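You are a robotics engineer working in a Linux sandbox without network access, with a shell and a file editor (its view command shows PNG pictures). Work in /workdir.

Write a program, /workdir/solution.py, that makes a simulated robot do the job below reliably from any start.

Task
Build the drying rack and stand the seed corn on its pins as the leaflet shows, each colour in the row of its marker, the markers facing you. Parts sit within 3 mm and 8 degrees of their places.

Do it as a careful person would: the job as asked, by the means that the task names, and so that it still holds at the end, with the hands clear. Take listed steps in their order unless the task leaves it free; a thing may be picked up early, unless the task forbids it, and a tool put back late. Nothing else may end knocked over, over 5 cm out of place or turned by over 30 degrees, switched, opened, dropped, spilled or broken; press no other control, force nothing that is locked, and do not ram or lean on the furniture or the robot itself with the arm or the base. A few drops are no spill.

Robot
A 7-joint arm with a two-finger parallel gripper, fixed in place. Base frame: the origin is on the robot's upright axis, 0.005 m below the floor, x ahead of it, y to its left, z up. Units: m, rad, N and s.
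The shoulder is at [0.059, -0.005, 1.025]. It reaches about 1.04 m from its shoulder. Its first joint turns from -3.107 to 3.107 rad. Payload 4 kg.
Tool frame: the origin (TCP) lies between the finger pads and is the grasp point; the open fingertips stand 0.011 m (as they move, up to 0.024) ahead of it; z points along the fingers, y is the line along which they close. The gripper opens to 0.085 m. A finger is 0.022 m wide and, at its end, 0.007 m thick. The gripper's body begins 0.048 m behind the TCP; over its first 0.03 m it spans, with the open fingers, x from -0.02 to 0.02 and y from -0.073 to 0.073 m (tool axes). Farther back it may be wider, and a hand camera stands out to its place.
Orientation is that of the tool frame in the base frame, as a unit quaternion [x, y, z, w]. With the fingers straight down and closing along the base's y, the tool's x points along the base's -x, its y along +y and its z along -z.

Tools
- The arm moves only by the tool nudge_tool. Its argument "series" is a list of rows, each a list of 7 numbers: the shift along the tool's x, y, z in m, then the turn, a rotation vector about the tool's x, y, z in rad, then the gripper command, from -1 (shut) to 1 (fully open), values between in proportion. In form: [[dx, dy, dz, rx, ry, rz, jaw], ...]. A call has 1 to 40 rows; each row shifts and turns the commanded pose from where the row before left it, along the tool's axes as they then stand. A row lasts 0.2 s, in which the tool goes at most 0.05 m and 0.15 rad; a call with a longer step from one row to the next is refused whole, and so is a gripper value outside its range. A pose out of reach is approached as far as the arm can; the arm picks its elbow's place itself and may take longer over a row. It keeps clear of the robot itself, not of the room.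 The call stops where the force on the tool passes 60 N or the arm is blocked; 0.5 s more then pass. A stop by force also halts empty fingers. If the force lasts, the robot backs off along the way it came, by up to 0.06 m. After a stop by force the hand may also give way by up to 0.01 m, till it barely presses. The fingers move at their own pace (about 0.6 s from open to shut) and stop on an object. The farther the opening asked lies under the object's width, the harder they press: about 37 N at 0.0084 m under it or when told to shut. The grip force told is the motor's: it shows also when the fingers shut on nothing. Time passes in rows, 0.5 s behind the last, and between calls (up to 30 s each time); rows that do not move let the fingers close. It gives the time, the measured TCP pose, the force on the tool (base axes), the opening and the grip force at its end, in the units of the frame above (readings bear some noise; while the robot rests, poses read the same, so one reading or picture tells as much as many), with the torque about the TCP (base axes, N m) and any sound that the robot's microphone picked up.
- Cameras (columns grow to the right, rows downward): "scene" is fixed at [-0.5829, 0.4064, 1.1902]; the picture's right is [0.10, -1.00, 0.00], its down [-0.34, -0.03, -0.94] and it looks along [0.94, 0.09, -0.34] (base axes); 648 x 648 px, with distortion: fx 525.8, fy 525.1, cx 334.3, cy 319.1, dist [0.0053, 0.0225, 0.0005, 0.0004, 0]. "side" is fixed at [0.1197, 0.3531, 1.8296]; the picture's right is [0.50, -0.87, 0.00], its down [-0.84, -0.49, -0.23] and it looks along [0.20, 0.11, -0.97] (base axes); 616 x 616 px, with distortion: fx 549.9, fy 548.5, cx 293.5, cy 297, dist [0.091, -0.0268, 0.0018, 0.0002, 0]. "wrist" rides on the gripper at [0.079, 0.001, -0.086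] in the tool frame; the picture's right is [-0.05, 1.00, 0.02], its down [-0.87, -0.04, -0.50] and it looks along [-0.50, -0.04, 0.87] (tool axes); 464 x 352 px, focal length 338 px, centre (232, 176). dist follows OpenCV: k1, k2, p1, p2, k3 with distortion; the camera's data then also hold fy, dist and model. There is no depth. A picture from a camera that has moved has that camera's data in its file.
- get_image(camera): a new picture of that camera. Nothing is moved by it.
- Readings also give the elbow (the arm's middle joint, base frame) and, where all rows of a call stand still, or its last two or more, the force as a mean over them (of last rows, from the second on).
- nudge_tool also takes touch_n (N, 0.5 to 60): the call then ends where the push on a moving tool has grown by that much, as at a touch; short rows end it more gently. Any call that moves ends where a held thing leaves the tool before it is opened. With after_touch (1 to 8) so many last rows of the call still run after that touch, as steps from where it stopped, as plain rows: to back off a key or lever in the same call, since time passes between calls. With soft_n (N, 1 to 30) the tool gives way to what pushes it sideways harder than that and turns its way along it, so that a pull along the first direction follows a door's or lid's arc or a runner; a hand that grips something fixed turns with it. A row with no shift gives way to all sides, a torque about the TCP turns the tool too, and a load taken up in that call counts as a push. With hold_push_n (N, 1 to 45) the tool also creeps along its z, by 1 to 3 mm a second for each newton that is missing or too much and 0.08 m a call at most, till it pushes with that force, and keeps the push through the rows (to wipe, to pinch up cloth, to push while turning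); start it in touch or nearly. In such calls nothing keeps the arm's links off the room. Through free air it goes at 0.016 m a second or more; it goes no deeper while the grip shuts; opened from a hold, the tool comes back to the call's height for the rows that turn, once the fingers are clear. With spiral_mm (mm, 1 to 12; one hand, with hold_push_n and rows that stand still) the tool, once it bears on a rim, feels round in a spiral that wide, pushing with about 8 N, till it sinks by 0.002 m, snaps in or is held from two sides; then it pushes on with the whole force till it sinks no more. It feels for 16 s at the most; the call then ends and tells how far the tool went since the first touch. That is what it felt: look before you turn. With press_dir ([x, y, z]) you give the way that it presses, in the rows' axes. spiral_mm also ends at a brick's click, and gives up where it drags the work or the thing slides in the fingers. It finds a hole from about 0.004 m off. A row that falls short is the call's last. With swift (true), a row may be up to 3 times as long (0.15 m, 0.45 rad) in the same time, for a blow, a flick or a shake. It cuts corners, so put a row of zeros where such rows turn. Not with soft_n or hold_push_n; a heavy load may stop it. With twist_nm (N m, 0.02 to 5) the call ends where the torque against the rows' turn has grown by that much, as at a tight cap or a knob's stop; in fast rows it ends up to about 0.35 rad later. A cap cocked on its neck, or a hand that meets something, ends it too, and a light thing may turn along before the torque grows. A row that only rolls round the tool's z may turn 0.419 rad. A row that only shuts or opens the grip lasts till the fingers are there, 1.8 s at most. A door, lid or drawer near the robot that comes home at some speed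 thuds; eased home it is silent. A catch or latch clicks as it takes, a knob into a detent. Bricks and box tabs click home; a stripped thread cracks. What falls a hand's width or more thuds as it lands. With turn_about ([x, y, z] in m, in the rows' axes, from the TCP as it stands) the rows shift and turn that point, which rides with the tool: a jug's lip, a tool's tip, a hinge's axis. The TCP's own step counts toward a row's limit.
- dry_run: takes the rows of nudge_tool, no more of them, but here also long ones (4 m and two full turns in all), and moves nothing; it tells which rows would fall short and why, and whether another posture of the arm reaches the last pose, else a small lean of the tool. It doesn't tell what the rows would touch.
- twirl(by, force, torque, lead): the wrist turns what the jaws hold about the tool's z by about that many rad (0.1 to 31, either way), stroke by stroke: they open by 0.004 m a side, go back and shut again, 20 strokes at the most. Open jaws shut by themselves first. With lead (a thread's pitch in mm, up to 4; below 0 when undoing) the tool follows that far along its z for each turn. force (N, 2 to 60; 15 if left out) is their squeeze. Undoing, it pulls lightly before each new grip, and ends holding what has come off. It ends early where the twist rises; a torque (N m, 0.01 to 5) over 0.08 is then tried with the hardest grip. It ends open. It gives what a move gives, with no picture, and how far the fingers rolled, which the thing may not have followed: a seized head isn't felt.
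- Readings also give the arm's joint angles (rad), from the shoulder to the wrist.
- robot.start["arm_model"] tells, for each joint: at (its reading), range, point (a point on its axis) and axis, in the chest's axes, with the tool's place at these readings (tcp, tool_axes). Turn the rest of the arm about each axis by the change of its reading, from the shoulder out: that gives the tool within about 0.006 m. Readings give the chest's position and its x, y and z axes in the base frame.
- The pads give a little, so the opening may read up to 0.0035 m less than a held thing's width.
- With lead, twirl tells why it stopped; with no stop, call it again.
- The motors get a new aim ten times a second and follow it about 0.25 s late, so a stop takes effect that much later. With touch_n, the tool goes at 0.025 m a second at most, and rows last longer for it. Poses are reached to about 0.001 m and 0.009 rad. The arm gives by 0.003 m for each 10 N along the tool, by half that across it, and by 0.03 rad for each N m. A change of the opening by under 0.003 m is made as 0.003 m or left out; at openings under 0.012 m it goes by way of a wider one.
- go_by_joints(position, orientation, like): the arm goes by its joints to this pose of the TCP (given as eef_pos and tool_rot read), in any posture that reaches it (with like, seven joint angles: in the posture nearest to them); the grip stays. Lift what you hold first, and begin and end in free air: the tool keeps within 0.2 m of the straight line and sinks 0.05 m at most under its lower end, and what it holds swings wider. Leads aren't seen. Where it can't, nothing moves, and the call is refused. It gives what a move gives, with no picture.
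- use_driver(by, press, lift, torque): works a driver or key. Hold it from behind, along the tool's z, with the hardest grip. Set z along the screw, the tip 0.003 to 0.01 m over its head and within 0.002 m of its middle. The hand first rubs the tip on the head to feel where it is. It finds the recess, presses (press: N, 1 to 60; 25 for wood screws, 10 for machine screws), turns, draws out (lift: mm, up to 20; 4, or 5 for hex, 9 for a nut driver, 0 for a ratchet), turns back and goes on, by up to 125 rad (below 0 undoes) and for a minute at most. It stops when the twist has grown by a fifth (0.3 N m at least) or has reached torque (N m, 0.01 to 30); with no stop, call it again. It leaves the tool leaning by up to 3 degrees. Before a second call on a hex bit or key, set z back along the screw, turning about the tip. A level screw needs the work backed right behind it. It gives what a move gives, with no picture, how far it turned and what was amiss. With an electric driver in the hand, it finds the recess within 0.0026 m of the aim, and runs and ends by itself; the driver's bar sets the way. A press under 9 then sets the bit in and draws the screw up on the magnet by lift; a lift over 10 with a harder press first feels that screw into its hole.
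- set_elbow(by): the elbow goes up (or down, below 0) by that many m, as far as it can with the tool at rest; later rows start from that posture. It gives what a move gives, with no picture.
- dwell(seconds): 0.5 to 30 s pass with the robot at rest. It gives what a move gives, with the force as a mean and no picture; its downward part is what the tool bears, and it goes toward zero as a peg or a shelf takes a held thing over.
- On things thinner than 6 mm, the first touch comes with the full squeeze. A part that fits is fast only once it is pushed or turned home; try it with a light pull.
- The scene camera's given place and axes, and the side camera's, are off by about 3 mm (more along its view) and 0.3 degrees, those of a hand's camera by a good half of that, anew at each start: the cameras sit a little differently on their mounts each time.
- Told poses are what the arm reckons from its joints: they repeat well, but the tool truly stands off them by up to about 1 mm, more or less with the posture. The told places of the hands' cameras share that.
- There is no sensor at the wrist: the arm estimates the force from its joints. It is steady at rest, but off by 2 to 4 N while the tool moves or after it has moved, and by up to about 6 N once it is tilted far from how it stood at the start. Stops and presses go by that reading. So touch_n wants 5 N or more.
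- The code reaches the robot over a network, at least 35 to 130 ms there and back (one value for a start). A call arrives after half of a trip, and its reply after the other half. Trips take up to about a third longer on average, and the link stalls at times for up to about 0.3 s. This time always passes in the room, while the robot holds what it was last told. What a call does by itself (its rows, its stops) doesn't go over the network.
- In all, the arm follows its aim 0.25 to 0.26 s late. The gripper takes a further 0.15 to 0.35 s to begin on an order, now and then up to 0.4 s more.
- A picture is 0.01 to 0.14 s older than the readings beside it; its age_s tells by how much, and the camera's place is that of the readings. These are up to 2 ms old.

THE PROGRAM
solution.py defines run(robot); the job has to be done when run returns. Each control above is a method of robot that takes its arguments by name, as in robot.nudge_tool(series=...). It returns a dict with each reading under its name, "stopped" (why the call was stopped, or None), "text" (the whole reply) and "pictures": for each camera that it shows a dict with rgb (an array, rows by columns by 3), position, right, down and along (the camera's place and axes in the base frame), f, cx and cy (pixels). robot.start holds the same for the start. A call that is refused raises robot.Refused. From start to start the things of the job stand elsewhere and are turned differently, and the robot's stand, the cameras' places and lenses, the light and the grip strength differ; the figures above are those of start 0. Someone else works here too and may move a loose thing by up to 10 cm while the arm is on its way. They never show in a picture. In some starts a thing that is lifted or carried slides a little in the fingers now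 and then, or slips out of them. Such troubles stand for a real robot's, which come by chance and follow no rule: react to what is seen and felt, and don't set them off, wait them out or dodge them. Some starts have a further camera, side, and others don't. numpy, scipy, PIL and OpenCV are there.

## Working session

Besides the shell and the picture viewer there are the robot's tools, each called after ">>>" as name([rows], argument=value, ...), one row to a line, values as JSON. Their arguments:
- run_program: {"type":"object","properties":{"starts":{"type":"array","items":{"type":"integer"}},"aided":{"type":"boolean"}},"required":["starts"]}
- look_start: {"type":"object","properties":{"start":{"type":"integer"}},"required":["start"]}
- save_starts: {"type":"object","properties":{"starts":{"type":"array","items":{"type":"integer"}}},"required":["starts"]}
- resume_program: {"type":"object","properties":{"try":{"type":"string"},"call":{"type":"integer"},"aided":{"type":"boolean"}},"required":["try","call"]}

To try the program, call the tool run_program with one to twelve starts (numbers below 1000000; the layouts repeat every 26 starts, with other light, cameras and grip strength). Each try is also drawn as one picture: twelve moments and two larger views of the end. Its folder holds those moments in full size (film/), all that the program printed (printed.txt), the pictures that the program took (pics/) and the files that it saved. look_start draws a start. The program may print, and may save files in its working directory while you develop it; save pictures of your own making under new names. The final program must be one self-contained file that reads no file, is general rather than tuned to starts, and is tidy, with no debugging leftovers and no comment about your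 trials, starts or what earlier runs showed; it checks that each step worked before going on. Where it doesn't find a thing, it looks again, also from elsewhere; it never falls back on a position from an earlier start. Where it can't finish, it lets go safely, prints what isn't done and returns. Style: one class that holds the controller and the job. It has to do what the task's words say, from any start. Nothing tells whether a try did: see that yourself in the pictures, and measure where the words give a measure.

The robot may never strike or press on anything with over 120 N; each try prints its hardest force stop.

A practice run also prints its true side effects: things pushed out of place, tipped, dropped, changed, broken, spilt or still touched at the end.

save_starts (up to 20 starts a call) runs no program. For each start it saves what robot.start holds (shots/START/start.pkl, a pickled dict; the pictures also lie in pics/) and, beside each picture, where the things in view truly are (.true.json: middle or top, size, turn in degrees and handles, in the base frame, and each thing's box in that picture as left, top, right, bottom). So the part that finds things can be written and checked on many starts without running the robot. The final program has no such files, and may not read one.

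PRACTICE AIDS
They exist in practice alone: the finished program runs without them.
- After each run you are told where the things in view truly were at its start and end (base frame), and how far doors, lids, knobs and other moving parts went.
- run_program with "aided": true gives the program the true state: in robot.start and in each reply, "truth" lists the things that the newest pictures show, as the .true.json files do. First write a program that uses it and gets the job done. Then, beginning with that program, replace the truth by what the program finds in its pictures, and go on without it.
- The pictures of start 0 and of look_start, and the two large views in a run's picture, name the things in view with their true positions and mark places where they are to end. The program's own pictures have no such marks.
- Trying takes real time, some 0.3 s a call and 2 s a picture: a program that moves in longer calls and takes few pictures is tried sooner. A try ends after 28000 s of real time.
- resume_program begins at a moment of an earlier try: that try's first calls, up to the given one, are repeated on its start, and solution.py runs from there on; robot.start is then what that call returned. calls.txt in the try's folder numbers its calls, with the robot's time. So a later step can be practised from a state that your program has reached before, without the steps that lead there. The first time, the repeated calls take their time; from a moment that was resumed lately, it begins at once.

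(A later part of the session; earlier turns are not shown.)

```bash
cd /workdir && wc -l src/*.py && cat src/00_head.py src/10_motion.py
```

```text
  203 src/00_head.py
  174 src/10_motion.py
  126 src/20_shapes.py
  213 src/30_fit.py
  152 src/40_find.py
  226 src/50_scene.py
  161 src/60_plan.py
  355 src/70_job.py
 1610 total
"""Builds the seed corn rack and stands the markers and the ears on its pins.

Poses are 4 x 4 matrices in the base frame. A part's own frame has its origin in the middle
of its foot, z up and x along its length (on a stepped side: toward the high end).
"""
from contextlib import suppress
from itertools import permutations, product, repeat
from types import SimpleNamespace

import cv2
import numpy as np
from scipy import ndimage
from scipy.spatial.transform import Rotation

X, Y, Z = np.eye(3)
MM = 0.001
DEG = np.pi / 180
FINGERS_DOWN = np.diag([1.0, -1.0, -1.0])
HALF_TURN = np.diag([-1.0, -1.0, 1.0, 1.0])
# Hue, its leeway and least depth of the colours, in the plane of log(red / green) and log(green / blue).
COLOURS = {"red": (2, 36, 0.33), "yellow": (72, 26, 0.38), "blue": (-100, 50, 0.15)}

# The kit's design in mm. Its true size is this times a factor that is measured on the base.
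BASE_HALF, BASE_TOP = (160, 100), 18
SLOT_X, SLOT_HALF, SLOT_FLOOR = 135, (5.5, 85.5), 8
SIDE_HALF = (85, 5)
STEP_ENDS, STEP_TOPS = (-85, -29, 29, 85), (40, 64, 88)
NOTCH_X, NOTCH_HALF, NOTCH_DEPTH = (-58, 0, 58), 9.5, 8
RAIL_HALF, RAIL_TOP, LAP_HALF, LAP_DEPTH = (152, 9), 18, 5.5, 6
PIN_X, PIN_RADIUS, PIN_TOP = (-96, -32, 32, 96), 2, 40
EAR_PROFILE = ((0, 11), (3, 13.4), (9, 15), (20, 15.8), (40, 15.3), (58, 14.3), (74, 12.8), (88, 10.2), (95, 3.8))
STEM_RADIUS, STEM_TOP, PLATE_HALF, PLATE_TOP = 8.7, 26, (20.5, 3.5), 50.5
# Turns in degrees: about its x, in which a thing rests on level ground or on a peg; about its z, that leave it alike.
RESTS = {"base": (0,), "leaflet": (0,), "side": (0, 90, -90), "rail": (0, 90), "marker": (0, 101), "ear": (0, 92.5)}
PROPPED = {"marker": (114,), "ear": (81,)}
SYMMETRY = {"base": 180, "leaflet": 360, "side": 360, "rail": 180, "marker": 180, "ear": 15}

# The leaflet is an A3 sheet on a slanted stand. Places on it are in mm from its lower left corner.
SHEET, SHEET_SLANT = (420, 300), 60 * DEG
PLAN_VIEW = ((289, 12), (400, 12), (400, 80), (289, 80))
STEP_ICONS = ([(266, 172)], [(401, 172)], [(132, 85)])
PICTURED_ROWS = ([(195, 46), (211, 42), (227, 38)], [(202, 62), (218, 58), (234, 54)], [(209, 76), (224, 73), (240, 69)])
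MAT_HEIGHT = 8 * MM
KIT = ([("ear", colour, 3) for colour in COLOURS] + [("side", "wood", 2), ("rail", "wood", 3)]
       + [("marker", colour, 1) for colour in COLOURS])
USUAL_SCALE = 0.96
SURE, VERY_SURE = 0.5, 0.72
TABLE_HEIGHTS = np.arange(0.66, 0.83, 0.016)
WORK_AREA = (0.7, 0.4)
FACING = 20 * DEG

# Where the pads take a part: x, z and the part's width there in mm, the axis they close along, and a cost.
GRIP_PLACES = {"side": ((5, 40, 10, "y", 0), (42, 58, 10, "y", 0.25), (60, 58, 10, "y", 0.5)),
               "rail": ((0, 12, 18, "y", 0), (-64, 12, 18, "y", 0.8), (64, 12, 18, "y", 0.8)),
               "marker": ((0, 39, 7, "y", 0), (0, 43, 7, "y", 0.2), (0, 37, 42, "x", 0.8)),
               "ear": ((0, 44, 31, "y", 0), (0, 55, 30, "y", 0.3), (0, 66, 29, "y", 0.8))}
GRIP_DEPTH = 9 * MM
PITCHES = np.array([0, *(s * a for a in (10, 20, 30, 40, 50, 60, 75, 90, 105, 120, 135) for s in (1, -1))]) * DEG
YAWS = np.arange(0, 360, 30) * DEG
MOST_LEAN = 56 * DEG
FINGER_PLAY = 6 * MM
ENTRY_DEPTH = {"side": 10, "rail": 14, "marker": 22, "ear": 22}
HOVER = {"side": 0.04, "rail": 0.07, "marker": 0.02, "ear": 0.02}
SEARCH_STEP = {"side": 2 * Y, "rail": 2 * Y, "marker": 5 * X, "ear": 5 * X}
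EASING = {"side": 6 * MM, "rail": 2.5 * MM}
MOST_TRIES = 12


def turn(vector):
    return Rotation.from_rotvec(vector).as_matrix()


def turn_of(matrix):
    return Rotation.from_matrix(matrix[:3, :3]).as_rotvec()


def pose(position=(0, 0, 0), axes=np.eye(3)):
    matrix = np.eye(4)
    matrix[:3, :3], matrix[:3, 3] = axes, position
    return matrix


def inverse(matrix):
    return pose(-matrix[:3, :3].T @ matrix[:3, 3], matrix[:3, :3].T)


def shifted(matrix, by):
    return pose(by) @ matrix


def carry(matrix, points):
    return points @ matrix[:3, :3].T + matrix[:3, 3]


def norm(vectors):
    return np.linalg.norm(vectors, axis=-1)


def unit(vectors):
    return vectors / np.maximum(norm(vectors), 1e-12)[..., None]


def heading(angle):
    return np.array([np.cos(angle), np.sin(angle), 0.0])


def bearing(vector):
    return np.arctan2(vector[1], vector[0])


def wrap(angle, period=2 * np.pi):
    return (angle + period / 2) % period - period / 2


def swing_to(direction, start=Z):
    """The shortest turn that takes one direction to another, as a rotation vector."""
    axis = np.cross(start, direction)
    return unit(axis) * np.arctan2(norm(axis), start @ direction)


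def tool_axes(yaw, swing=(0, 0, 0)):
    """Fingers down with the camera on the side given by yaw, then swung."""
    return turn(swing) @ turn(yaw * Z) @ FINGERS_DOWN


def level_axes(tool):
    """Upright axes whose y lies along the line on which the fingers close."""
    return turn((bearing(tool[:3, 1]) - np.pi / 2) * Z)


def yaw_and_swing(tool):
    swing = swing_to(tool[:3, 2], -Z)
    return bearing(turn(-swing) @ tool[:3, 0]), swing


def corners(boxes):
    """The corners of boxes, each given by its lowest and its highest corner."""
    return boxes[..., list(product((0, 1), repeat=3)), [0, 1, 2]].reshape(-1, 3)


def ring(points):
    """The segments of a closed polygon."""
    points = np.asarray(points, float)
    return list(zip(points, np.roll(points, -1, 0)))


def prism(face, depth):
    """The edges of a polygon drawn out along a vector."""
    face = np.asarray(face, float)
    return ring(face) + ring(face + depth) + list(zip(face, face + depth))


def rectangle(x, half, z):
    return [(x + i * half[0], j * half[1], z) for i, j in ((-1, -1), (1, -1), (1, 1), (-1, 1))]


def lengths(segments):
    return norm(segments[:, 1] - segments[:, 0])


def spread(segments, counts):
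    """About so many evenly spaced points on each segment, and the segments' directions there."""
    ends = np.cumsum(counts)
    marks = np.arange(0.5, np.sum(counts) - 1e-6)
    index = np.searchsorted(ends, marks)
    run = segments[index, 1] - segments[index, 0]
    return segments[index, 1] - ((ends[index] - marks) / counts[index])[:, None] * run, unit(run)


def soft(value, width):
    """A smooth step from 0 to 1 where the value passes zero."""
    return 0.5 + 0.5 * np.tanh(value / width)


def box_distance(points, boxes):
    """Signed distance of each point to the nearest of some axis-parallel boxes."""
    out = np.abs(points[..., None, :] - boxes.mean(1)) - (boxes[:, 1] - boxes[:, 0]) / 2
    return (norm(np.maximum(out, 0)) + np.minimum(out.max(-1), 0)).min(-1)


def hidden(points, eye, boxes):
    """Which points have one of the boxes between them and the eye."""
    ray = unit(eye - points)
    ray = np.where(np.abs(ray) < 1e-9, 1e-9, ray)[:, None]
    low, high = (boxes[:, 0] - points[:, None]) / ray, (boxes[:, 1] - points[:, None]) / ray
    enter, leave = np.minimum(low, high).max(-1), np.maximum(low, high).min(-1)
    return (leave - np.maximum(enter, 0) > 0.2 * MM).any(-1)


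def sample(image, pixels, outside=0.0):
    """Bilinear samples of an image at an array of (column, row)."""
    flat = np.clip(pixels.reshape(-1, 2), -9, 9999).astype(np.float32)
    count = len(flat)
    flat = np.pad(flat, ((0, 1024 - count % 1024), (0, 0))).reshape(-1, 1024, 2)
    values = cv2.remap(image, flat, None, cv2.INTER_LINEAR, borderValue=(outside,) * 4)
    return values.reshape(-1, *image.shape[2:])[:count].reshape(pixels.shape[:-1] + image.shape[2:])


def finger_tip(opening):
    """How far the fingertips stand ahead of the TCP."""
    return np.sqrt(0.05715 ** 2 - (opening / 2 - 0.0049) ** 2) + 0.0105 * opening - 0.0335


class RackBuilder:
    """Controller and job: finds the kit with the hand camera and puts it together.

    A step that goes wrong raises RuntimeError; the job then lets go, looks again and retries it."""

    def __init__(self, robot):
        self.robot = robot
        start, model = robot.start, robot.start["arm_model"]
        joints = np.array(model["point"])
        self.shoulder = np.array(start["chest position"]) + (*joints[0, :2], joints[1, 2])
        self.upper_arm, self.forearm = norm(joints[3] - joints[1]), norm(joints[5] - joints[3])
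        self.hand_length = norm(model["tcp"] - joints[5])
        self.parts, self.seats, self.failed_grasps, self.unsure = [], [], [], []
        self.base = self.leaflet = self.held = self.hold = self.floor = None
        self.note(start)
        self.jaw, self.scans = 1.0, 0
        self.white = np.full(3, 200.0)
        self.uncalibrate()
        self.mount = inverse(self.tool) @ self.look().told

    # ------------------------------------------------------------------ the arm

    def note(self, reading):
        self.tool = pose(reading["eef_pos"], Rotation.from_quat(reading["tool_rot"]).as_matrix())
        self.opening = reading["gripper_width"]
        self.joints = np.array(reading["joint angles"], float)
        if self.held:
            self.held.pose = self.tool @ inverse(self.hold)

    def posture(self, tool):
        """The joint angles that reach a tool pose with the elbow up, and the reach to spare."""
        wrist = tool[:3, 3] - self.hand_length * tool[:3, 2] - self.shoulder
        a, b, c = self.upper_arm, self.forearm, norm(wrist)
        elbow = np.arccos(np.clip((c * c - a * a - b * b) / (2 * a * b), -1, 1))
        lift = np.arccos(wrist[2] / c) - np.arctan2(b * np.sin(elbow), a + b * np.cos(elbow))
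        hand = turn(-(lift + elbow) * Y) @ turn(-bearing(wrist) * Z) @ tool[:3, :3]
        bend = np.arccos(np.clip(hand[2, 2], -1, 1))
        twist = bearing(hand[:, 2])
        roll = np.arctan2(hand[0, 1] - hand[1, 0], -hand[0, 0] - hand[1, 1])
        return np.array([bearing(wrist), lift, 0, elbow, -twist, bend, twist - roll]), a + b - c

    def strain(self, tool):
        """How near a tool pose is to the arm's limits: 0 is easy, 1 and more is out of reach."""
        (_, lift, _, elbow, twist, bend, roll), spare = self.posture(tool)
        return max(0, (0.06 - spare) / 0.045, (-0.1 - lift) / 0.25, (elbow - 2.15) / 0.25, (bend - 1.75) / 0.24,
                   (0.45 - bend) / 0.3, (abs(twist) - 1.4) / 0.6, (max(abs(roll), abs(twist + roll)) - 2.0) / 1.2)

    def eased(self, tool):
        """A tool pose, drawn toward the robot if it is out of reach."""
        for _ in range(25):
            if self.posture(tool)[1] > 0.02:
                break
            tool = shifted(tool, -0.01 * heading(self.azimuth(tool[:3, 3])))
        return tool

    def azimuth(self, point):
        return bearing(point - self.shoulder)

    def line(self, start, goal, step=0.04):
        """Poses along a move, which curves round the shoulder. A large roll goes the way that
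        the last joint has room for."""
        (yaw0, swing0), (yaw1, swing1) = yaw_and_swing(start), yaw_and_swing(goal)
        roll = wrap(yaw1 - yaw0)
        if abs(roll) > 20 * DEG or norm((goal - start)[:2, 3]) > 0.1:
            first, last = self.posture(start)[0], self.posture(goal)[0]
            wound = self.joints[4] + self.joints[6]
            wound += wrap(first[4] + first[6] - wound)
            wanted = last[4] + last[6] - wound + wrap(last[0] - first[0])
            roll = wanted + wrap(roll - wanted)
        arc = wrap(self.azimuth(goal[:3, 3]) - self.azimuth(start[:3, 3]))
        arm0, arm1 = start[:3, 3] - self.shoulder, turn(-arc * Z) @ (goal[:3, 3] - self.shoulder)
        length = norm(arm1 - arm0) + abs(arc) * max(norm(arm0), norm(arm1))
        count = int(np.ceil(max(1, length / step, (norm(swing1 - swing0) + abs(roll)) / 0.13)))
        return [pose(self.shoulder + turn(t * arc * Z) @ (arm0 + t * (arm1 - arm0)),
                     tool_axes(yaw0 + t * roll, swing0 + t * (swing1 - swing0)))
                for t in np.arange(1, count + 1) / count]

    def follow(self, poses, **options):
        """Moves through poses. False if the move was stopped or fell short."""
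        steps = [inverse(a) @ b for a, b in zip([self.tool] + poses, poses)]
        rows = [[float(v) for v in (*step[:3, 3], *turn_of(step), self.jaw)] for step in steps]
        for first in range(0, len(rows), 40):
            reading = self.robot.nudge_tool(series=rows[first:first + 40], **options)
            self.note(reading)
            if reading["stopped"] or "out of reach" in reading["text"]:
                return False
        return True

    def move(self, goal, step=0.04, **options):
        return self.follow(self.line(self.tool, goal, step), **options)

    def rise(self, by, step=0.02):
        return self.move(shifted(self.tool, by * Z), step)

    def grip(self, opening):
        jaw = float(np.clip(opening / 0.0425 - 1, -1, 1))
        if jaw != self.jaw:
            self.jaw = jaw
            self.follow([self.tool] * 2)

    def route(self, goal):
        """Poses up and across, at the lowest height that is clear of everything, to above a goal."""
        for level in max(self.tool[2, 3], goal[2, 3]) + np.arange(0, 0.3, 0.03):
            up, over = (self.eased(shifted(end, (level - end[2, 3]) * Z)) for end in (self.tool, goal))
            across = self.line(up, over)
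            if all(self.clearance(tool, self.opening, self.held, self.hold) > 0.02 for tool in across):
                break
        return self.line(self.tool, up) + [up] + across

    def travel(self, goal, opening=None):
        """Goes to a goal from above. The fingers take the opening before the way down."""
        for _ in range(2):
            if self.follow(self.route(goal)):
                if opening:
                    self.grip(opening)
                if np.allclose(goal[:3, 3], self.tool[:3, 3], atol=3 * MM) or self.move(goal, 0.03):
                    self.check_hold()
                    return
            self.check_hold()
            self.unwind()
        raise RuntimeError("the arm did not get to its goal")

    def unwind(self):
        """Takes the hand high up and brings the arm back to its usual posture, elbow up."""
        level = max(self.tool[2, 3], self.table + 0.36)
        self.move(self.eased(shifted(self.tool, (level - self.tool[2, 3]) * Z)))
        azimuth = self.azimuth(self.tool[:3, 3])
        home = pose((*(self.shoulder + 0.5 * heading(azimuth))[:2], level), tool_axes(azimuth))
        try:
            self.note(self.robot.go_by_joints(position=home[:3, 3].tolist(), like=self.posture(home)[0].tolist(),
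                                              orientation=Rotation.from_matrix(home[:3, :3]).as_quat().tolist()))
        except self.robot.Refused:
            with suppress(self.robot.Refused):
                self.note(self.robot.set_elbow(by=0.3))
            self.move(home)

    def check_hold(self):
        if self.held and self.opening < 0.6 * self.held.width:
            part, self.held, self.hold = self.held, None, None
            carried = (part.pose - part.origin)[:3, 3] * (1, 1, 0)
            part.pose = part.origin if norm(carried) < 0.02 else shifted(part.pose, (self.table - part.pose[2, 3]) * Z)
            self.unsure.append(self.middle(part))
            raise RuntimeError(f"the {self.name(part)} slipped out of the fingers")

    def look(self):
        picture = self.robot.get_image(camera="wrist")["pictures"]["wrist"]
        return self.make_view(picture, self.tool, self.opening)

    def viewpoint(self, target, distance, yaw, slant=0.0):
        """The tool pose from which the camera looks at a target, slanted from straight down toward yaw."""
        along, right = np.sin(slant) * heading(yaw) - np.cos(slant) * Z, heading(yaw - np.pi / 2)
        camera = pose(target - distance * along, np.column_stack([right, np.cross(along, right), along]))
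        tool = camera @ inverse(self.mount)
        return pose(tool[:3, 3], turn(turn_of(tool)))

    def look_at(self, target, distance, slant=0.0, aside=0.0):
        """A view of a target with the fingers out of the way, as near the wanted slant as the arm likes."""
        if abs(self.joints[2]) > 0.9 or abs(self.joints[4] - self.posture(self.tool)[0][4]) > 1.5:
            self.unwind()
        yaw = self.azimuth(target)
        target = target + aside * heading(yaw + np.pi / 2)
        choices = {change: self.viewpoint(target, distance, yaw, slant + change) for change in np.arange(-0.6, 0.7, 0.15)}
        change = min(choices, key=lambda c: abs(c) + self.strain(choices[c]) + (self.clearance(choices[c], 0.085) < 0.02))
        return self.look_from(choices[change])

    def look_from(self, tool):
        """A view with open fingers from a tool pose, or from as near to it as the arm gets."""
        with suppress(RuntimeError):
            self.travel(tool, 0.085)
        view = self.look()
        if self.floor:
            self.note_bare_ground(view)
        return view
```

```bash
cd /workdir && cat src/20_shapes.py src/30_fit.py src/40_find.py
```

```text
    # ------------------------------------------------------------------ shapes

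    def set_scale(self, scale):
        """Makes the parts' shapes: sharp edges, turned bodies, solid boxes and surface points."""
        self.scale, self.mm = scale, scale * MM
        (bx, by), (sx, sy), (rx, ry), (px, py) = BASE_HALF, SLOT_HALF, RAIL_HALF, PLATE_HALF
        length, thick = SIDE_HALF

        base_edges = prism(rectangle(0, BASE_HALF, 0), BASE_TOP * Z)
        for x in (-SLOT_X, SLOT_X):
            base_edges += prism(rectangle(x, SLOT_HALF, SLOT_FLOOR), (BASE_TOP - SLOT_FLOOR) * Z)
        strips = ((-bx, -SLOT_X - sx), (-SLOT_X + sx, SLOT_X - sx), (SLOT_X + sx, bx))
        base_boxes = [((a, -by, 0), (b, by, BASE_TOP)) for a, b in strips]
        base_boxes += [((-bx, a, 0), (bx, b, BASE_TOP)) for a, b in ((-by, -sy), (sy, by))]
        base_boxes += [((-bx, -by, 0), (bx, by, SLOT_FLOOR))]

        columns = []
        for start, end, top, notch in zip(STEP_ENDS, STEP_ENDS[1:], STEP_TOPS, NOTCH_X):
            a, b = notch - NOTCH_HALF, notch + NOTCH_HALF
            columns += [(start, a, top), (a, b, top - NOTCH_DEPTH), (b, end, top)]
        profile = [(-length, 0)] + [(x, top) for a, b, top in columns for x in (a, b)] + [(length, 0)]
        side_edges = prism([(x, -thick, z) for x, z in profile], 2 * thick * Y)
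        side_boxes = [((a, -thick, 0), (b, thick, top)) for a, b, top in columns]

        ends = (-rx, -SLOT_X - LAP_HALF, -SLOT_X + LAP_HALF, SLOT_X - LAP_HALF, SLOT_X + LAP_HALF, rx)
        pieces = list(zip(ends, ends[1:], (0, LAP_DEPTH, 0, LAP_DEPTH, 0)))
        profile = [(-rx, RAIL_TOP)] + [(x, z) for a, b, z in pieces for x in (a, b)] + [(rx, RAIL_TOP)]
        rail_edges = prism([(x, -ry, z) for x, z in profile], 2 * ry * Y)
        rail_boxes = [((a, -ry, z), (b, ry, RAIL_TOP)) for a, b, z in pieces]
        pins = [(x, ((RAIL_TOP, PIN_RADIUS), (PIN_TOP - 3, PIN_RADIUS), (PIN_TOP, 0.6))) for x in PIN_X]

        plate_edges = prism(rectangle(0, PLATE_HALF, STEM_TOP), (PLATE_TOP - STEM_TOP) * Z)
        plate_boxes = [((-px, -py, STEM_TOP), (px, py, PLATE_TOP))]
        stem = [(0, ((0, STEM_RADIUS), (STEM_TOP, STEM_RADIUS)))]

        wide, high = SHEET
        sheet = ring(self.on_sheet([(0, 0), (wide, 0), SHEET, (0, high)])) + ring(self.on_sheet(PLAN_VIEW))
        margin = self.on_sheet(list(product((12, wide - 12), (15, 150, 285))) + [(140, 15), (280, 15), (300, 285)])
        stand = [((x, y - 8, 0), (-x, 190, z)) for x, y, z in self.on_sheet([(0, v) for v in range(20, 301, 20)])]

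        self.shapes = {
            "base": self.shape(base_edges, base_boxes, [], rectangle(0, (100, 70), BASE_TOP)),
            "side": self.shape(side_edges, side_boxes, [], [(x, 0, z - 12) for x, z in zip(NOTCH_X, STEP_TOPS)]),
            "rail": self.shape(rail_edges, rail_boxes, pins, [(x, 0, RAIL_TOP) for x in (-145, -60, 0, 60, 145)]),
            "marker": self.shape(plate_edges, plate_boxes, stem, [(0, 0, 12), *product((-15, 0, 15), [0], (33, 46))]),
            "ear": self.shape([], [], [(0, EAR_PROFILE)],
                              rectangle(0, (7, 7), 16) + rectangle(0, (7, 7), 48) + [(0, 0, 32), (0, 0, 72)]),
            "leaflet": self.shape(sheet, stand, [], margin, MM)}

    def shape(self, edges, boxes, turned, core, size=None):
        size = size or self.mm
        circle = np.array([heading(a) for a in np.arange(0, 360, 15) * DEG])
        bodies = [np.array([(x, 0, z) + r * circle for z, r in profile]) * size for x, profile in turned]
        edges, boxes = np.reshape(edges, (-1, 2, 3)) * size, np.reshape(boxes, (-1, 2, 3)) * size
        ribs = [np.stack([body[:-1, ::2], body[1:, ::2]], 2).reshape(-1, 2, 3) for body in bodies]
        lines = np.concatenate([edges] + ribs)
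        skin = np.vstack([*lines, spread(lines, lengths(lines) / (7 * MM))[0]])
        skin = skin[np.unique(np.round(skin / (4 * MM)), axis=0, return_index=True)[1]]
        hulls = np.reshape([(body.min((0, 1)), body.max((0, 1))) for body in bodies], (-1, 2, 3))
        solids = np.concatenate([boxes, hulls])
        middle = (solids.min((0, 1)) + solids.max((0, 1))) / 2
        return SimpleNamespace(edges=edges, boxes=boxes, bodies=bodies, solids=solids, skin=skin,
                               core=np.array(core) * size, middle=middle, radius=norm(skin - middle).max())

    @staticmethod
    def on_sheet(places):
        """Places on the leaflet's sheet in the leaflet's own frame, in mm."""
        across, up = np.transpose(places)
        return np.column_stack([across - SHEET[0] / 2, up * np.cos(SHEET_SLANT), 4 + up * np.sin(SHEET_SLANT)])

    @staticmethod
    def hand_boxes(opening):
        """Boxes round the fingers and their links, then the palm, body, plug, camera and wrist."""
        tip, half = finger_tip(opening), opening / 2
        finger = np.array([((-0.011, half, tip - 0.038), (0.011, half + 0.0075, tip)),
                           ((-0.008, half, tip - 0.014), (0.008, half + 0.011, tip - 0.006)),
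                           ((-0.008, half, tip - 0.040), (0.008, half + 0.015, tip - 0.014)),
                           ((-0.0195, half + 0.001, tip - 0.056), (0.0195, half + 0.019, tip - 0.036)),
                           ((-0.014, half, tip - 0.066), (0.014, half + 0.033, tip - 0.042)),
                           ((-0.020, min(half, 0.02), -0.080), (0.020, 0.055 + 0.43 * half, tip - 0.056))])
        other = finger.copy()
        other[:, :, 1] = -finger[:, ::-1, 1]
        rest = [((-0.020, -0.040, -0.080), (0.020, 0.040, -0.048)),
                ((-0.040, -0.052, -0.150), (0.040, 0.052, -0.080)),
                ((-0.057, -0.020, -0.125), (-0.030, 0.020, -0.079)),
                ((0.030, -0.018, -0.125), (0.102, 0.018, -0.078)),
                ((-0.048, -0.050, -0.360), (0.085, 0.050, -0.130))]
        return np.concatenate([finger, other, rest])

    @staticmethod
    def new_part(kind, place, colour="wood"):
        return SimpleNamespace(kind=kind, colour=colour, pose=place, seat=None, doubted=False)

    @staticmethod
    def name(thing):
        return f"{thing.colour} {thing.kind}" if thing.colour in COLOURS else thing.kind

    def middle(self, part):
        return carry(part.pose, self.shapes[part.kind].middle)

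    def skin(self, part):
        return carry(part.pose, self.shapes[part.kind].skin)

    def core(self, part):
        return carry(part.pose, self.shapes[part.kind].core)

    def resting(self, kind, rest):
        """The pose of a thing that rests on the plane z = 0 with its middle over the origin."""
        shape, axes = self.shapes[kind], turn(rest * DEG * X)
        return pose((*-(axes @ shape.middle)[:2], -(shape.skin @ axes[2]).min()), axes)

    def distance(self, part, points):
        """Signed distances of points from a part."""
        shape, own = self.shapes[part.kind], carry(inverse(part.pose), points)
        if part.kind != "ear":
            return box_distance(own, shape.solids)
        heights, radii = np.transpose(EAR_PROFILE) * self.mm
        out = np.stack([norm(own[..., :2]) - np.interp(own[..., 2], heights, radii),
                        abs(own[..., 2] - heights[-1] / 2) - heights[-1] / 2], -1)
        return norm(np.maximum(out, 0)) + np.minimum(out.max(-1), 0)

    def neighbours(self, part, gap):
        reach = self.shapes[part.kind].radius + gap
        return [other for other in self.parts if other is not part
                and norm(self.middle(other) - self.middle(part)) < reach + self.shapes[other.kind].radius]

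    # ------------------------------------------------------------------ pictures and fitting

    def make_view(self, picture, tool, opening):
        told = pose(picture["position"], np.column_stack([picture[k] for k in ("right", "down", "along")]))
        rgb = cv2.GaussianBlur(np.asarray(picture["rgb"], np.float32), (0, 0), 0.6)
        view = SimpleNamespace(rgb=rgb, told=told, tool=tool, opening=opening, f=picture["f"],
                               centre=np.array([picture["cx"], picture["cy"]]) - 0.5, maps={})
        view.free = np.ones(rgb.shape[:2], np.float32)
        for box in self.hand_boxes(opening)[:-5]:
            pixels = self.project(view, carry(tool, corners(box + [[-3 * MM], [3 * MM]])))
            cv2.fillConvexPoly(view.free, cv2.convexHull(pixels.round().astype(np.int32)), 0.0)
        return view

    def camera(self, view):
        return view.told @ self.camera_fix

    def project(self, view, points):
        local = carry(inverse(self.camera(view)), points)
        return local[..., :2] / np.maximum(local[..., 2:], 0.01) * view.f + view.centre

    def outline(self, part, view, others):
        """Points and directions on those edges of a part that the view can show."""
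        shape, eye = self.shapes[part.kind], self.camera(view)[:3, 3]
        own_eye = carry(inverse(part.pose), eye)
        segments = [shape.edges]
        for body in shape.bodies:
            body = body.reshape(-1, 3)
            pixels = self.project(view, carry(part.pose, body)).astype(np.float32)
            segments.append(np.array(ring(body[cv2.convexHull(pixels, returnPoints=False)[:, 0]])))
        segments = np.concatenate(segments)
        pixels = np.minimum(lengths(self.project(view, carry(part.pose, segments))), 1500)
        points, along = spread(segments, np.minimum(pixels, np.sqrt(30 * pixels)) / 3)
        keep = ~hidden(points, own_eye, shape.boxes) | (part.kind == "leaflet")
        points, along = carry(part.pose, points[keep]), along[keep] @ part.pose[:3, :3].T
        keep = self.in_the_open(points, eye, others)
        return points[keep], along[keep]

    def in_the_open(self, points, eye, parts):
        """Which points none of the parts hides from the eye."""
        seen = np.ones(len(points), bool)
        for part in parts:
            into = inverse(part.pose)
            seen &= ~hidden(carry(into, points + MM * Z), carry(into, eye), self.shapes[part.kind].solids)
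        return seen

    def cross_cuts(self, view, points, along, reach, masked=True):
        """Short cuts through the picture across edge points: their pixels, and the pixels that
        each point moves along its cut for a metre of shift."""
        pixels = self.project(view, points)
        tangent = unit(self.project(view, points + 1e-4 * along) - pixels)
        normal = tangent[:, ::-1] * (1, -1)
        free = view.free if masked else np.ones_like(view.free)
        keep = sample(free, pixels[:, None] + np.array([-3, 0, 3])[:, None] * normal[:, None]).min(1) > 0.99
        points, pixels, tangent, normal = points[keep], pixels[keep], tangent[keep], normal[keep]
        moved = self.project(view, points[:, None] + 1e-5 * np.eye(3)) - pixels[:, None]
        cuts = pixels[:, None] + np.arange(-reach, reach + 0.1, 0.5)[:, None] * normal[:, None]
        valid = ndimage.minimum_filter1d(sample(free, cuts), 7, axis=1) > 0.99
        return SimpleNamespace(points=points, cuts=cuts, tangent=tangent, normal=normal, pixels=pixels,
                               valid=valid, gain=(moved * normal[:, None]).sum(-1) / 1e-5)

    @staticmethod
    def edge_strength(view, cut, straight=True):
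        """How much each place on the cuts looks like an edge, from 0 to 1."""
        strips = [np.sqrt(sample(view.rgb, cut.cuts + k * cut.tangent[:, None]) + 12) for k in (-1.5, 0, 1.5)]
        across = norm(np.gradient(sum(strips) / 3, 0.5, axis=1)) ** 2
        along = norm(strips[2] - strips[0]) ** 2 / 3 * straight
        return across / (across + along + 0.4 ** 2) * cut.valid

    def maps(self, view):
        """For each pixel, from 0 to 1: edges (as a doubled angle), how busy it is, and its tints."""
        if not view.maps:
            root = np.sqrt(view.rgb + 12)
            slope = (cv2.Sobel(root, -1, 1, 0) - 1j * cv2.Sobel(root, -1, 0, 1)) / 8
            power = (np.abs(slope) ** 2).sum(-1)
            edges = ndimage.gaussian_filter((slope ** 2).sum(-1) / (power + 0.3 ** 2), 0.8)
            busy = cv2.GaussianBlur(power ** 2 / (power ** 2 + 0.25 ** 4), (0, 0), 1.0)
            red, green, blue = np.log((view.rgb + 8) / (self.white + 8)).astype(np.float32).transpose(2, 0, 1)
            hue, depth = np.arctan2(green - blue, red - green) / DEG, np.hypot(green - blue, red - green)
            white = soft(0.15 - depth, 0.04) * soft(green + 0.65, 0.15)
            view.maps = {"edges": edges, "busy": busy, "white": white, "wood": 1 - white,
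                         "smooth": (power < 0.55 ** 2).astype(np.float32)}
            for colour, (own_hue, leeway, least_depth) in COLOURS.items():
                view.maps[colour] = soft(leeway - abs(wrap(hue - own_hue, 360)), 6) * soft(depth / least_depth - 1, 0.25)
        return view.maps

    @staticmethod
    def solve_edges(jacobian, strength, sigma, start=None, widest=3.0, offset=0.0):
        """The change of the unknowns that lays the edge points on the picture's edges.

        Each point is drawn softly to the peaks on its cut, through a narrowing window. Gives the
        change and each point's support."""
        half = strength.shape[1] // 2
        left, mid, right = strength[:, :-2], strength[:, 1:-1], strength[:, 2:]
        peaks = mid * ((mid > left) & (mid >= right) & (left > 0) & (right > 0))
        places = (np.arange(1 - half, half) + (right - left) / np.maximum(4 * mid - 2 * left - 2 * right, 1e-9)) / 2
        best = np.argsort(-peaks, axis=1)[:, :5]
        peaks, places = np.take_along_axis(peaks, best, 1), np.take_along_axis(places, best, 1)
        places = np.where(peaks > 0, places, 0)
        change = np.zeros(len(sigma)) if start is None else start / sigma
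        scaled = jacobian * sigma
        for window in [*np.geomspace(widest, 0.7, 6), 0.7, 0.7]:
            pull = peaks ** 2 * np.exp(-0.5 * ((places - (scaled @ change)[:, None]) / window) ** 2)
            total = pull.sum(1)
            weight = total / (total + 0.05)
            aim = (pull * places).sum(1) / np.maximum(total, 1e-12)
            normal = (scaled.T * weight) @ scaled + np.eye(len(sigma))
            change = np.linalg.solve(normal, (scaled.T * weight) @ aim - offset / sigma)
        return change * sigma, weight

    @staticmethod
    def search_edges(jacobian, strength, sigma, firm):
        """A wide search, at random and then along each unknown, for the change that meets the most edges."""
        random, count = np.random.default_rng(0), len(sigma)
        some = random.permutation(len(strength))[:350]
        jacobian, strength = jacobian[some] * sigma, ndimage.gaussian_filter1d(strength[some], 1.5, axis=1)
        strength[:, [0, -1]] = 0
        half, rows = strength.shape[1] // 2, np.arange(len(some))
        steps = [width * random.normal(size=(1500, count)) for width in (1.2, 0.5, 0.25, 0.1, 0.05)]
        steps.insert(4, np.kron(np.linspace(-4, 4, 250)[:, None], np.eye(count)))
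        best = np.zeros((1, count))
        for step in steps:
            tries = np.vstack([best, best[random.integers(len(best), size=len(step))] + step])
            places = np.clip(np.rint(2 * tries @ jacobian.T).astype(int) + half, 0, 2 * half)
            score = strength[rows, places].mean(1) - 0.003 * firm * (tries ** 2).sum(1)
            best = tries[np.argsort(-score)[:20]]
        return best[0] * sigma

    def evidence(self, part, view, others, reach):
        """The cuts across a part's outline in a view, with their edge strengths."""
        points, along = self.outline(part, view, others)
        if len(points) < 4:
            return None
        cut = self.cross_cuts(view, points, along, reach)
        if len(cut.points) < 4:
            return None
        cut.strength = self.edge_strength(view, cut, straight=part.kind != "ear")
        if part.colour in COLOURS:
            maps = self.maps(view)
            band = np.linspace(2, 3 + 2.5 * MM * np.median(norm(cut.gain)), 4)
            inside, outside = (cut.cuts + (way * band)[:, None, None, None] * cut.normal[:, None] for way in (-1, 1))
            tint_in, tint_out = sample(maps[part.colour], inside), sample(maps[part.colour], outside)
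            if part.kind == "ear":
                kernels_beyond = (tint_out * sample(maps["busy"], outside)).mean(0)
                cut.strength *= (0.25 + 0.75 * tint_in.mean(0)) * (1 - 0.9 * kernels_beyond)
            else:
                cut.strength *= 0.15 + 0.85 * np.maximum(tint_in[0], tint_out[0])
        return cut

    def fit(self, group, views, shift, tilt, axes=np.eye(3), pivot=None, firm=1):
        """Moves a group of parts as one till their edges lie on those in the views.

        shift (mm) and tilt (degrees) tell how far it may be off, along and about the given axes,
        firm how much that weighs against the views. Gives the share of the outline that the views bear out."""
        sigma = np.concatenate([np.broadcast_to(shift, 3) * MM, np.broadcast_to(tilt, 3) * DEG])
        pivot = self.middle(group[0]) if pivot is None else pivot
        levers = norm(np.cross((self.skin(group[0]) - pivot)[:, None], axes.T)).max(0)
        zoom = max(view.f / norm(self.camera(view)[:3, 3] - pivot) for view in views)
        wide = int(np.clip(2.5 * zoom * np.hypot(sigma[:3].max(), (sigma[3:] * levers).max()), 5, 45))
        others = [self.neighbours(part, 0.08) for part in group]
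        total, support = np.zeros(6), 0.0
        for stage, reach in enumerate((wide, 5, 4)):
            cuts = [self.evidence(part, view, near, reach) for part, near in zip(group, others) for view in views]
            cuts = [cut for cut in cuts if cut]
            if not cuts:
                return 0.0
            jacobian = np.vstack([np.hstack([c.gain @ axes, np.cross(c.points - pivot, c.gain) @ axes]) for c in cuts])
            strength = np.vstack([c.strength for c in cuts])
            start = self.search_edges(jacobian, strength, sigma, firm) if stage == 0 else None
            change, weight = self.solve_edges(jacobian, strength, sigma / firm, start, 1.5, total)
            total, support = total + change, weight.mean()
            move = pose(pivot + axes @ change[:3], turn(axes @ change[3:])) @ pose(-pivot)
            for part in group:
                part.pose = move @ part.pose
            pivot = carry(move, pivot)
        return support

    def finger_evidence(self, view, reach):
        tip, segments = finger_tip(view.opening), []
        for side in (-1, 1):
            inner, outer = side * view.opening / 2, side * (view.opening / 2 + 0.0072)
            path = [(-0.0106, inner, tip - 0.03), (-0.0106, inner, tip), (0.0091, inner, tip),
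                    (0.0091, outer, tip), (0.0091, outer, tip - 0.008)]
            segments += list(zip(path, path[1:]))
        segments = np.array([[0.9, 0.1], [0.1, 0.9]]) @ np.array(segments)
        cut = self.cross_cuts(view, *spread(carry(view.tool, segments), lengths(segments) / (2 * MM)), reach, masked=False)
        cut.strength = self.edge_strength(view, cut)
        return cut

    def calibrate(self, base, views):
        """Finds the base's pose, the kit's size and the camera's true seat on the hand together,
        from the edges of the base and of the fingers. Each view may stand a little off as well."""
        sigma = np.array([0.01] * 3 + [1e-5, 1e-5, 0.03, 0.02] + [0.003] * 3 + [0.004] * 3 + [0.0003] * 3 * len(views))
        for reach, widest in ((12, 6), (6, 2), (4, 1.2), (4, 1)):
            blocks, strengths = [], []
            for number, view in enumerate(views):
                camera = self.camera(view)
                on_base = self.evidence(base, view, self.neighbours(base, 0.05), reach)
                for cut in filter(None, (on_base, self.finger_evidence(view, reach))):
                    block = np.zeros((len(cut.points), len(sigma)))
                    block[:, 7:10] = -cut.gain @ camera[:3, :3]
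                    block[:, 10:13] = -np.cross(cut.points - camera[:3, 3], cut.gain) @ camera[:3, :3]
                    if cut is on_base:
                        arm = cut.points - base.pose[:3, 3]
                        block[:, :7] = np.column_stack([cut.gain, np.cross(arm, cut.gain), (arm * cut.gain).sum(1)])
                        block[:, 13 + 3 * number:16 + 3 * number] = cut.gain
                    blocks.append(block)
                    strengths.append(cut.strength)
            change, weight = self.solve_edges(np.vstack(blocks), np.vstack(strengths), sigma, widest=widest)
            base.pose = pose(base.pose[:3, 3] + change[:3], turn(change[3:6]) @ base.pose[:3, :3])
            self.set_scale(self.scale * (1 + change[6]))
            self.camera_fix = self.camera_fix @ pose(change[7:10], turn(change[10:13]))
        return weight.mean()

    # ------------------------------------------------------------------ searching

    def chart(self, centre, half, cell):
        """A level grid round a point: columns to the robot's right, rows away from it."""
        axes = turn((bearing(centre - self.shoulder) - np.pi / 2) * Z)
        frame = pose((*centre[:2], 0), axes) @ pose((-half[0], -half[1], 0))
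        return SimpleNamespace(frame=frame, cell=cell, size=tuple(int(2 * h / cell) for h in half), layers={})

    def flatten(self, view, image, chart, height):
        """An image of a view as it lies on a chart at some height."""
        local = inverse(self.camera(view)) @ shifted(chart.frame, height * Z)
        lens = np.array([[view.f, 0, view.centre[0]], [0, view.f, view.centre[1]], [0, 0, 1]])
        warp = lens @ local[:3, [0, 1, 3]] * (chart.cell, chart.cell, 1)
        return cv2.warpPerspective(image, warp, chart.size, flags=cv2.WARP_INVERSE_MAP | cv2.INTER_LINEAR)

    def layer(self, name, views, chart, height):
        """The views' mean of one of their maps on a level plane. What truly lies that high comes out sharp."""
        level = round(height / (2 * chart.cell))
        if (name, level) not in chart.layers:
            total = 0
            for view in views:
                if name == "seen":
                    image = view.free
                elif name in ("cos", "sin"):
                    angle = 2 * bearing(chart.frame[:3, :3].T @ view.told[:3, 0]) - (name == "sin") * np.pi / 2
                    image = (self.maps(view)["edges"] * complex(np.exp(1j * angle))).real * view.free
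                    image = cv2.GaussianBlur(image, (0, 0), 400 * chart.cell - 0.6)
                else:
                    image = view.free * np.prod([self.maps(view)[word] for word in name.split()], axis=0)
                total = total + self.flatten(view, image, chart, 2 * chart.cell * level)
            if name != "seen":
                total = total / (self.layer("seen", views, chart, height) + 0.4)
            chart.layers[name, level] = total
        return chart.layers[name, level]

    def sweep(self, part, views, chart, count):
        """Slides and turns a part, which rests over the origin, across a chart. Gives its likeliest poses."""
        shape = self.shapes[part.kind]
        above = SimpleNamespace(told=pose(50 * Z, FINGERS_DOWN), f=50 * 300.0, centre=np.zeros(2))
        points, along = self.outline(part, above, [])
        points, along = points[abs(along[:, 2]) < 0.4], along[abs(along[:, 2]) < 0.4]
        core = self.core(part)
        filling = part.colour + " busy" * (part.kind == "ear")
        (columns, rows), step = chart.size, 2 * chart.cell / shape.radius

        def gather(terms, yaw):
            total = np.zeros((rows, columns), np.float32)
            for name, point, weight in terms:
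                i, j = np.clip(np.rint((axes @ point)[:2] / chart.cell), 1 - np.array(chart.size), np.array(chart.size) - 1).astype(int)
                into = total[max(0, -j):rows - max(0, j), max(0, -i):columns - max(0, i)]
                field = self.layer(name, views, chart, point[2])
                cv2.scaleAdd(field[max(0, j):rows + min(0, j), max(0, i):columns + min(0, i)], weight, into, into)
            return total

        period = SYMMETRY[part.kind] * DEG if part.pose[2, 2] > 0.9 else 2 * np.pi
        best, best_yaw = np.zeros((2, rows, columns), np.float32)
        for yaw in np.arange(0, period, max(step, 15 * DEG * (part.kind == "ear"))):
            axes = turn(yaw * Z)
            normals = -np.exp(2j * (bearing(along.T) + yaw)) / len(points)
            edges = gather([*zip(repeat("cos"), points, normals.real), *zip(repeat("sin"), points, normals.imag)], yaw)
            filled = gather(zip(repeat(filling), core, repeat(1 / len(core))), yaw)
            score = (edges + 0.3 * (part.kind in ("ear", "leaflet"))) * filled ** 2
            best_yaw[score > best] = yaw
            best = np.maximum(best, score)
        peaks = np.argwhere((best == cv2.dilate(best, np.ones((7, 7)))) & (best > 0.02))
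        peaks = sorted(peaks, key=lambda peak: -best[tuple(peak)])[:count]
        return [chart.frame @ pose((i * chart.cell, j * chart.cell, 0), turn(best_yaw[j, i] * Z)) @ part.pose
                for j, i in peaks]

    def sight(self, part, view):
        """The share of a part that lies open to a view."""
        points, eye = self.skin(part)[::7], self.camera(view)[:3, 3]
        seen = sample(view.free, self.project(view, points)) > 0.99
        if seen.any():
            seen &= self.in_the_open(points, eye, self.neighbours(part, 0.1))
        return seen.mean()

    def refit(self, part, views, slack=3.0, level=False):
        """Fits a part, which may be off by some mm, to the views that show it best; if level, it keeps
        its height and tilt. Gives how sure it is that the part is there, from 0 to 1."""
        shape, upright = self.shapes[part.kind], part.pose[2, 2] > 0.98
        sights = [self.sight(part, view) for view in views]
        views = [views[i] for i in np.argsort(sights)[::-1][:5] if sights[i] > 0.2]
        if not views:
            return 0.0
        shift = slack * np.array([2 if part.colour == "wood" else 1, 1, 1])
        if level:
            spin = 1e-3 if part.kind == "ear" and upright else slack * MM / shape.radius / DEG
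            shift[2], tilt, axes = 0.3, (0.1, 0.1, spin), turn(bearing(part.pose[:3, 0]) * Z)
        else:
            half, axes = np.ptp(shape.skin, axis=0) / 2, part.pose[:3, :3]
            tilt = np.minimum(slack * MM / np.sqrt(half @ half - half ** 2) / DEG, 8)
            if upright:
                tilt[:2] = np.minimum(tilt[:2], slack / 2)
            if part.kind == "ear":
                tilt[2] = 1e-3
        return self.fit([part], views, shift, tilt, axes) * np.sqrt(self.filled(part, views))

    def locate(self, part, views):
        """Like refit. But a part that rests on level ground, as most do, takes its height and tilt from that."""
        score = self.refit(part, views)
        free, up, middle = part.pose, part.pose[2, :3], self.middle(part)
        across = unit(up * (part.kind == "ear", 1, 0))
        rests = [np.cos(rest * DEG) * Z + abs(np.sin(rest * DEG)) * across for rest in RESTS[part.kind]]
        swing = min((swing_to(Z, free[:3, :3] @ rest) for rest in rests), key=norm)
        part.pose = pose(middle, turn(swing)) @ shifted(free, -middle)
        gap = self.headroom(np.array([(*middle[:2], self.skin(part)[:, 2].min())]), base=True)
        if norm(swing) < 9 * DEG and -11 * MM < gap < 5 * MM:
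            part.pose = shifted(part.pose, -gap * Z)
            rested = self.refit(part, views, level=True)
            if rested > score - 0.07 + 15 * min(gap, 0):
                return max(rested, score)
        part.pose = free
        return score

    def filled(self, part, views):
        """How far the inside of a part's outline has the part's colour."""
        core, shares = self.core(part), [0.5]
        for view in views:
            pixels = self.project(view, core)
            seen = (sample(view.free, pixels) > 0.99) & self.in_the_open(core, view.told[:3, 3], self.neighbours(part, 0.1))
            shares += list(sample(self.maps(view)[part.colour], pixels)[seen])
        return np.mean(shares)

    def overlaps(self, part, leeway=4 * MM):
        return any(self.distance(other, self.skin(part)).min() < -leeway
                   or self.distance(other, self.core(part)).min() < 2 * MM
                   or self.distance(part, self.core(other)).min() < -leeway for other in self.neighbours(part, 0))

    def hunt(self, kind, colour, count, views, chart, grounds, least):
        """Searches views for so many more parts of a kind and colour, and adds those that it is sure of."""
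        guesses = []
        for rest, ground in product(RESTS[kind] + PROPPED.get(kind, ()), grounds):
            model = self.new_part(kind, shifted(self.resting(kind, rest), (self.table + ground) * Z), colour)
            places = (self.new_part(kind, place, colour) for place in self.sweep(model, views, chart, 40))
            guesses += [part for part in places if not self.overlaps(part, 12 * MM)][:3 + 3 * count]
        guesses += [self.new_part(kind, self.seat_pose(seat) @ pose(axes=turn(yaw / 2 * Z)), colour)
                    for seat in self.open_seats() if seat.kind == kind for yaw in (YAWS if kind == "marker" else [0])]
        scores = [self.refit(part, views) * min(1, 0.6 + 0.2 * sum(self.sight(part, view) for view in views))
                  for part in guesses]
        found = []
        for score, part in sorted(zip(scores, guesses), key=lambda pair: -pair[0]):
            if len(found) < count and score > max(least, self.proof_needed(part)) and not self.overlaps(part):
                found.append(part)
                self.parts.append(part)
        return found

    def proof_needed(self, part):
        """Among things that are no part of the job, a likeness has to be closer."""
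        foreign = self.floor and sample(self.floor.foreign, self.cells(self.middle(part))) > 0.5
        return VERY_SURE if foreign else SURE
```

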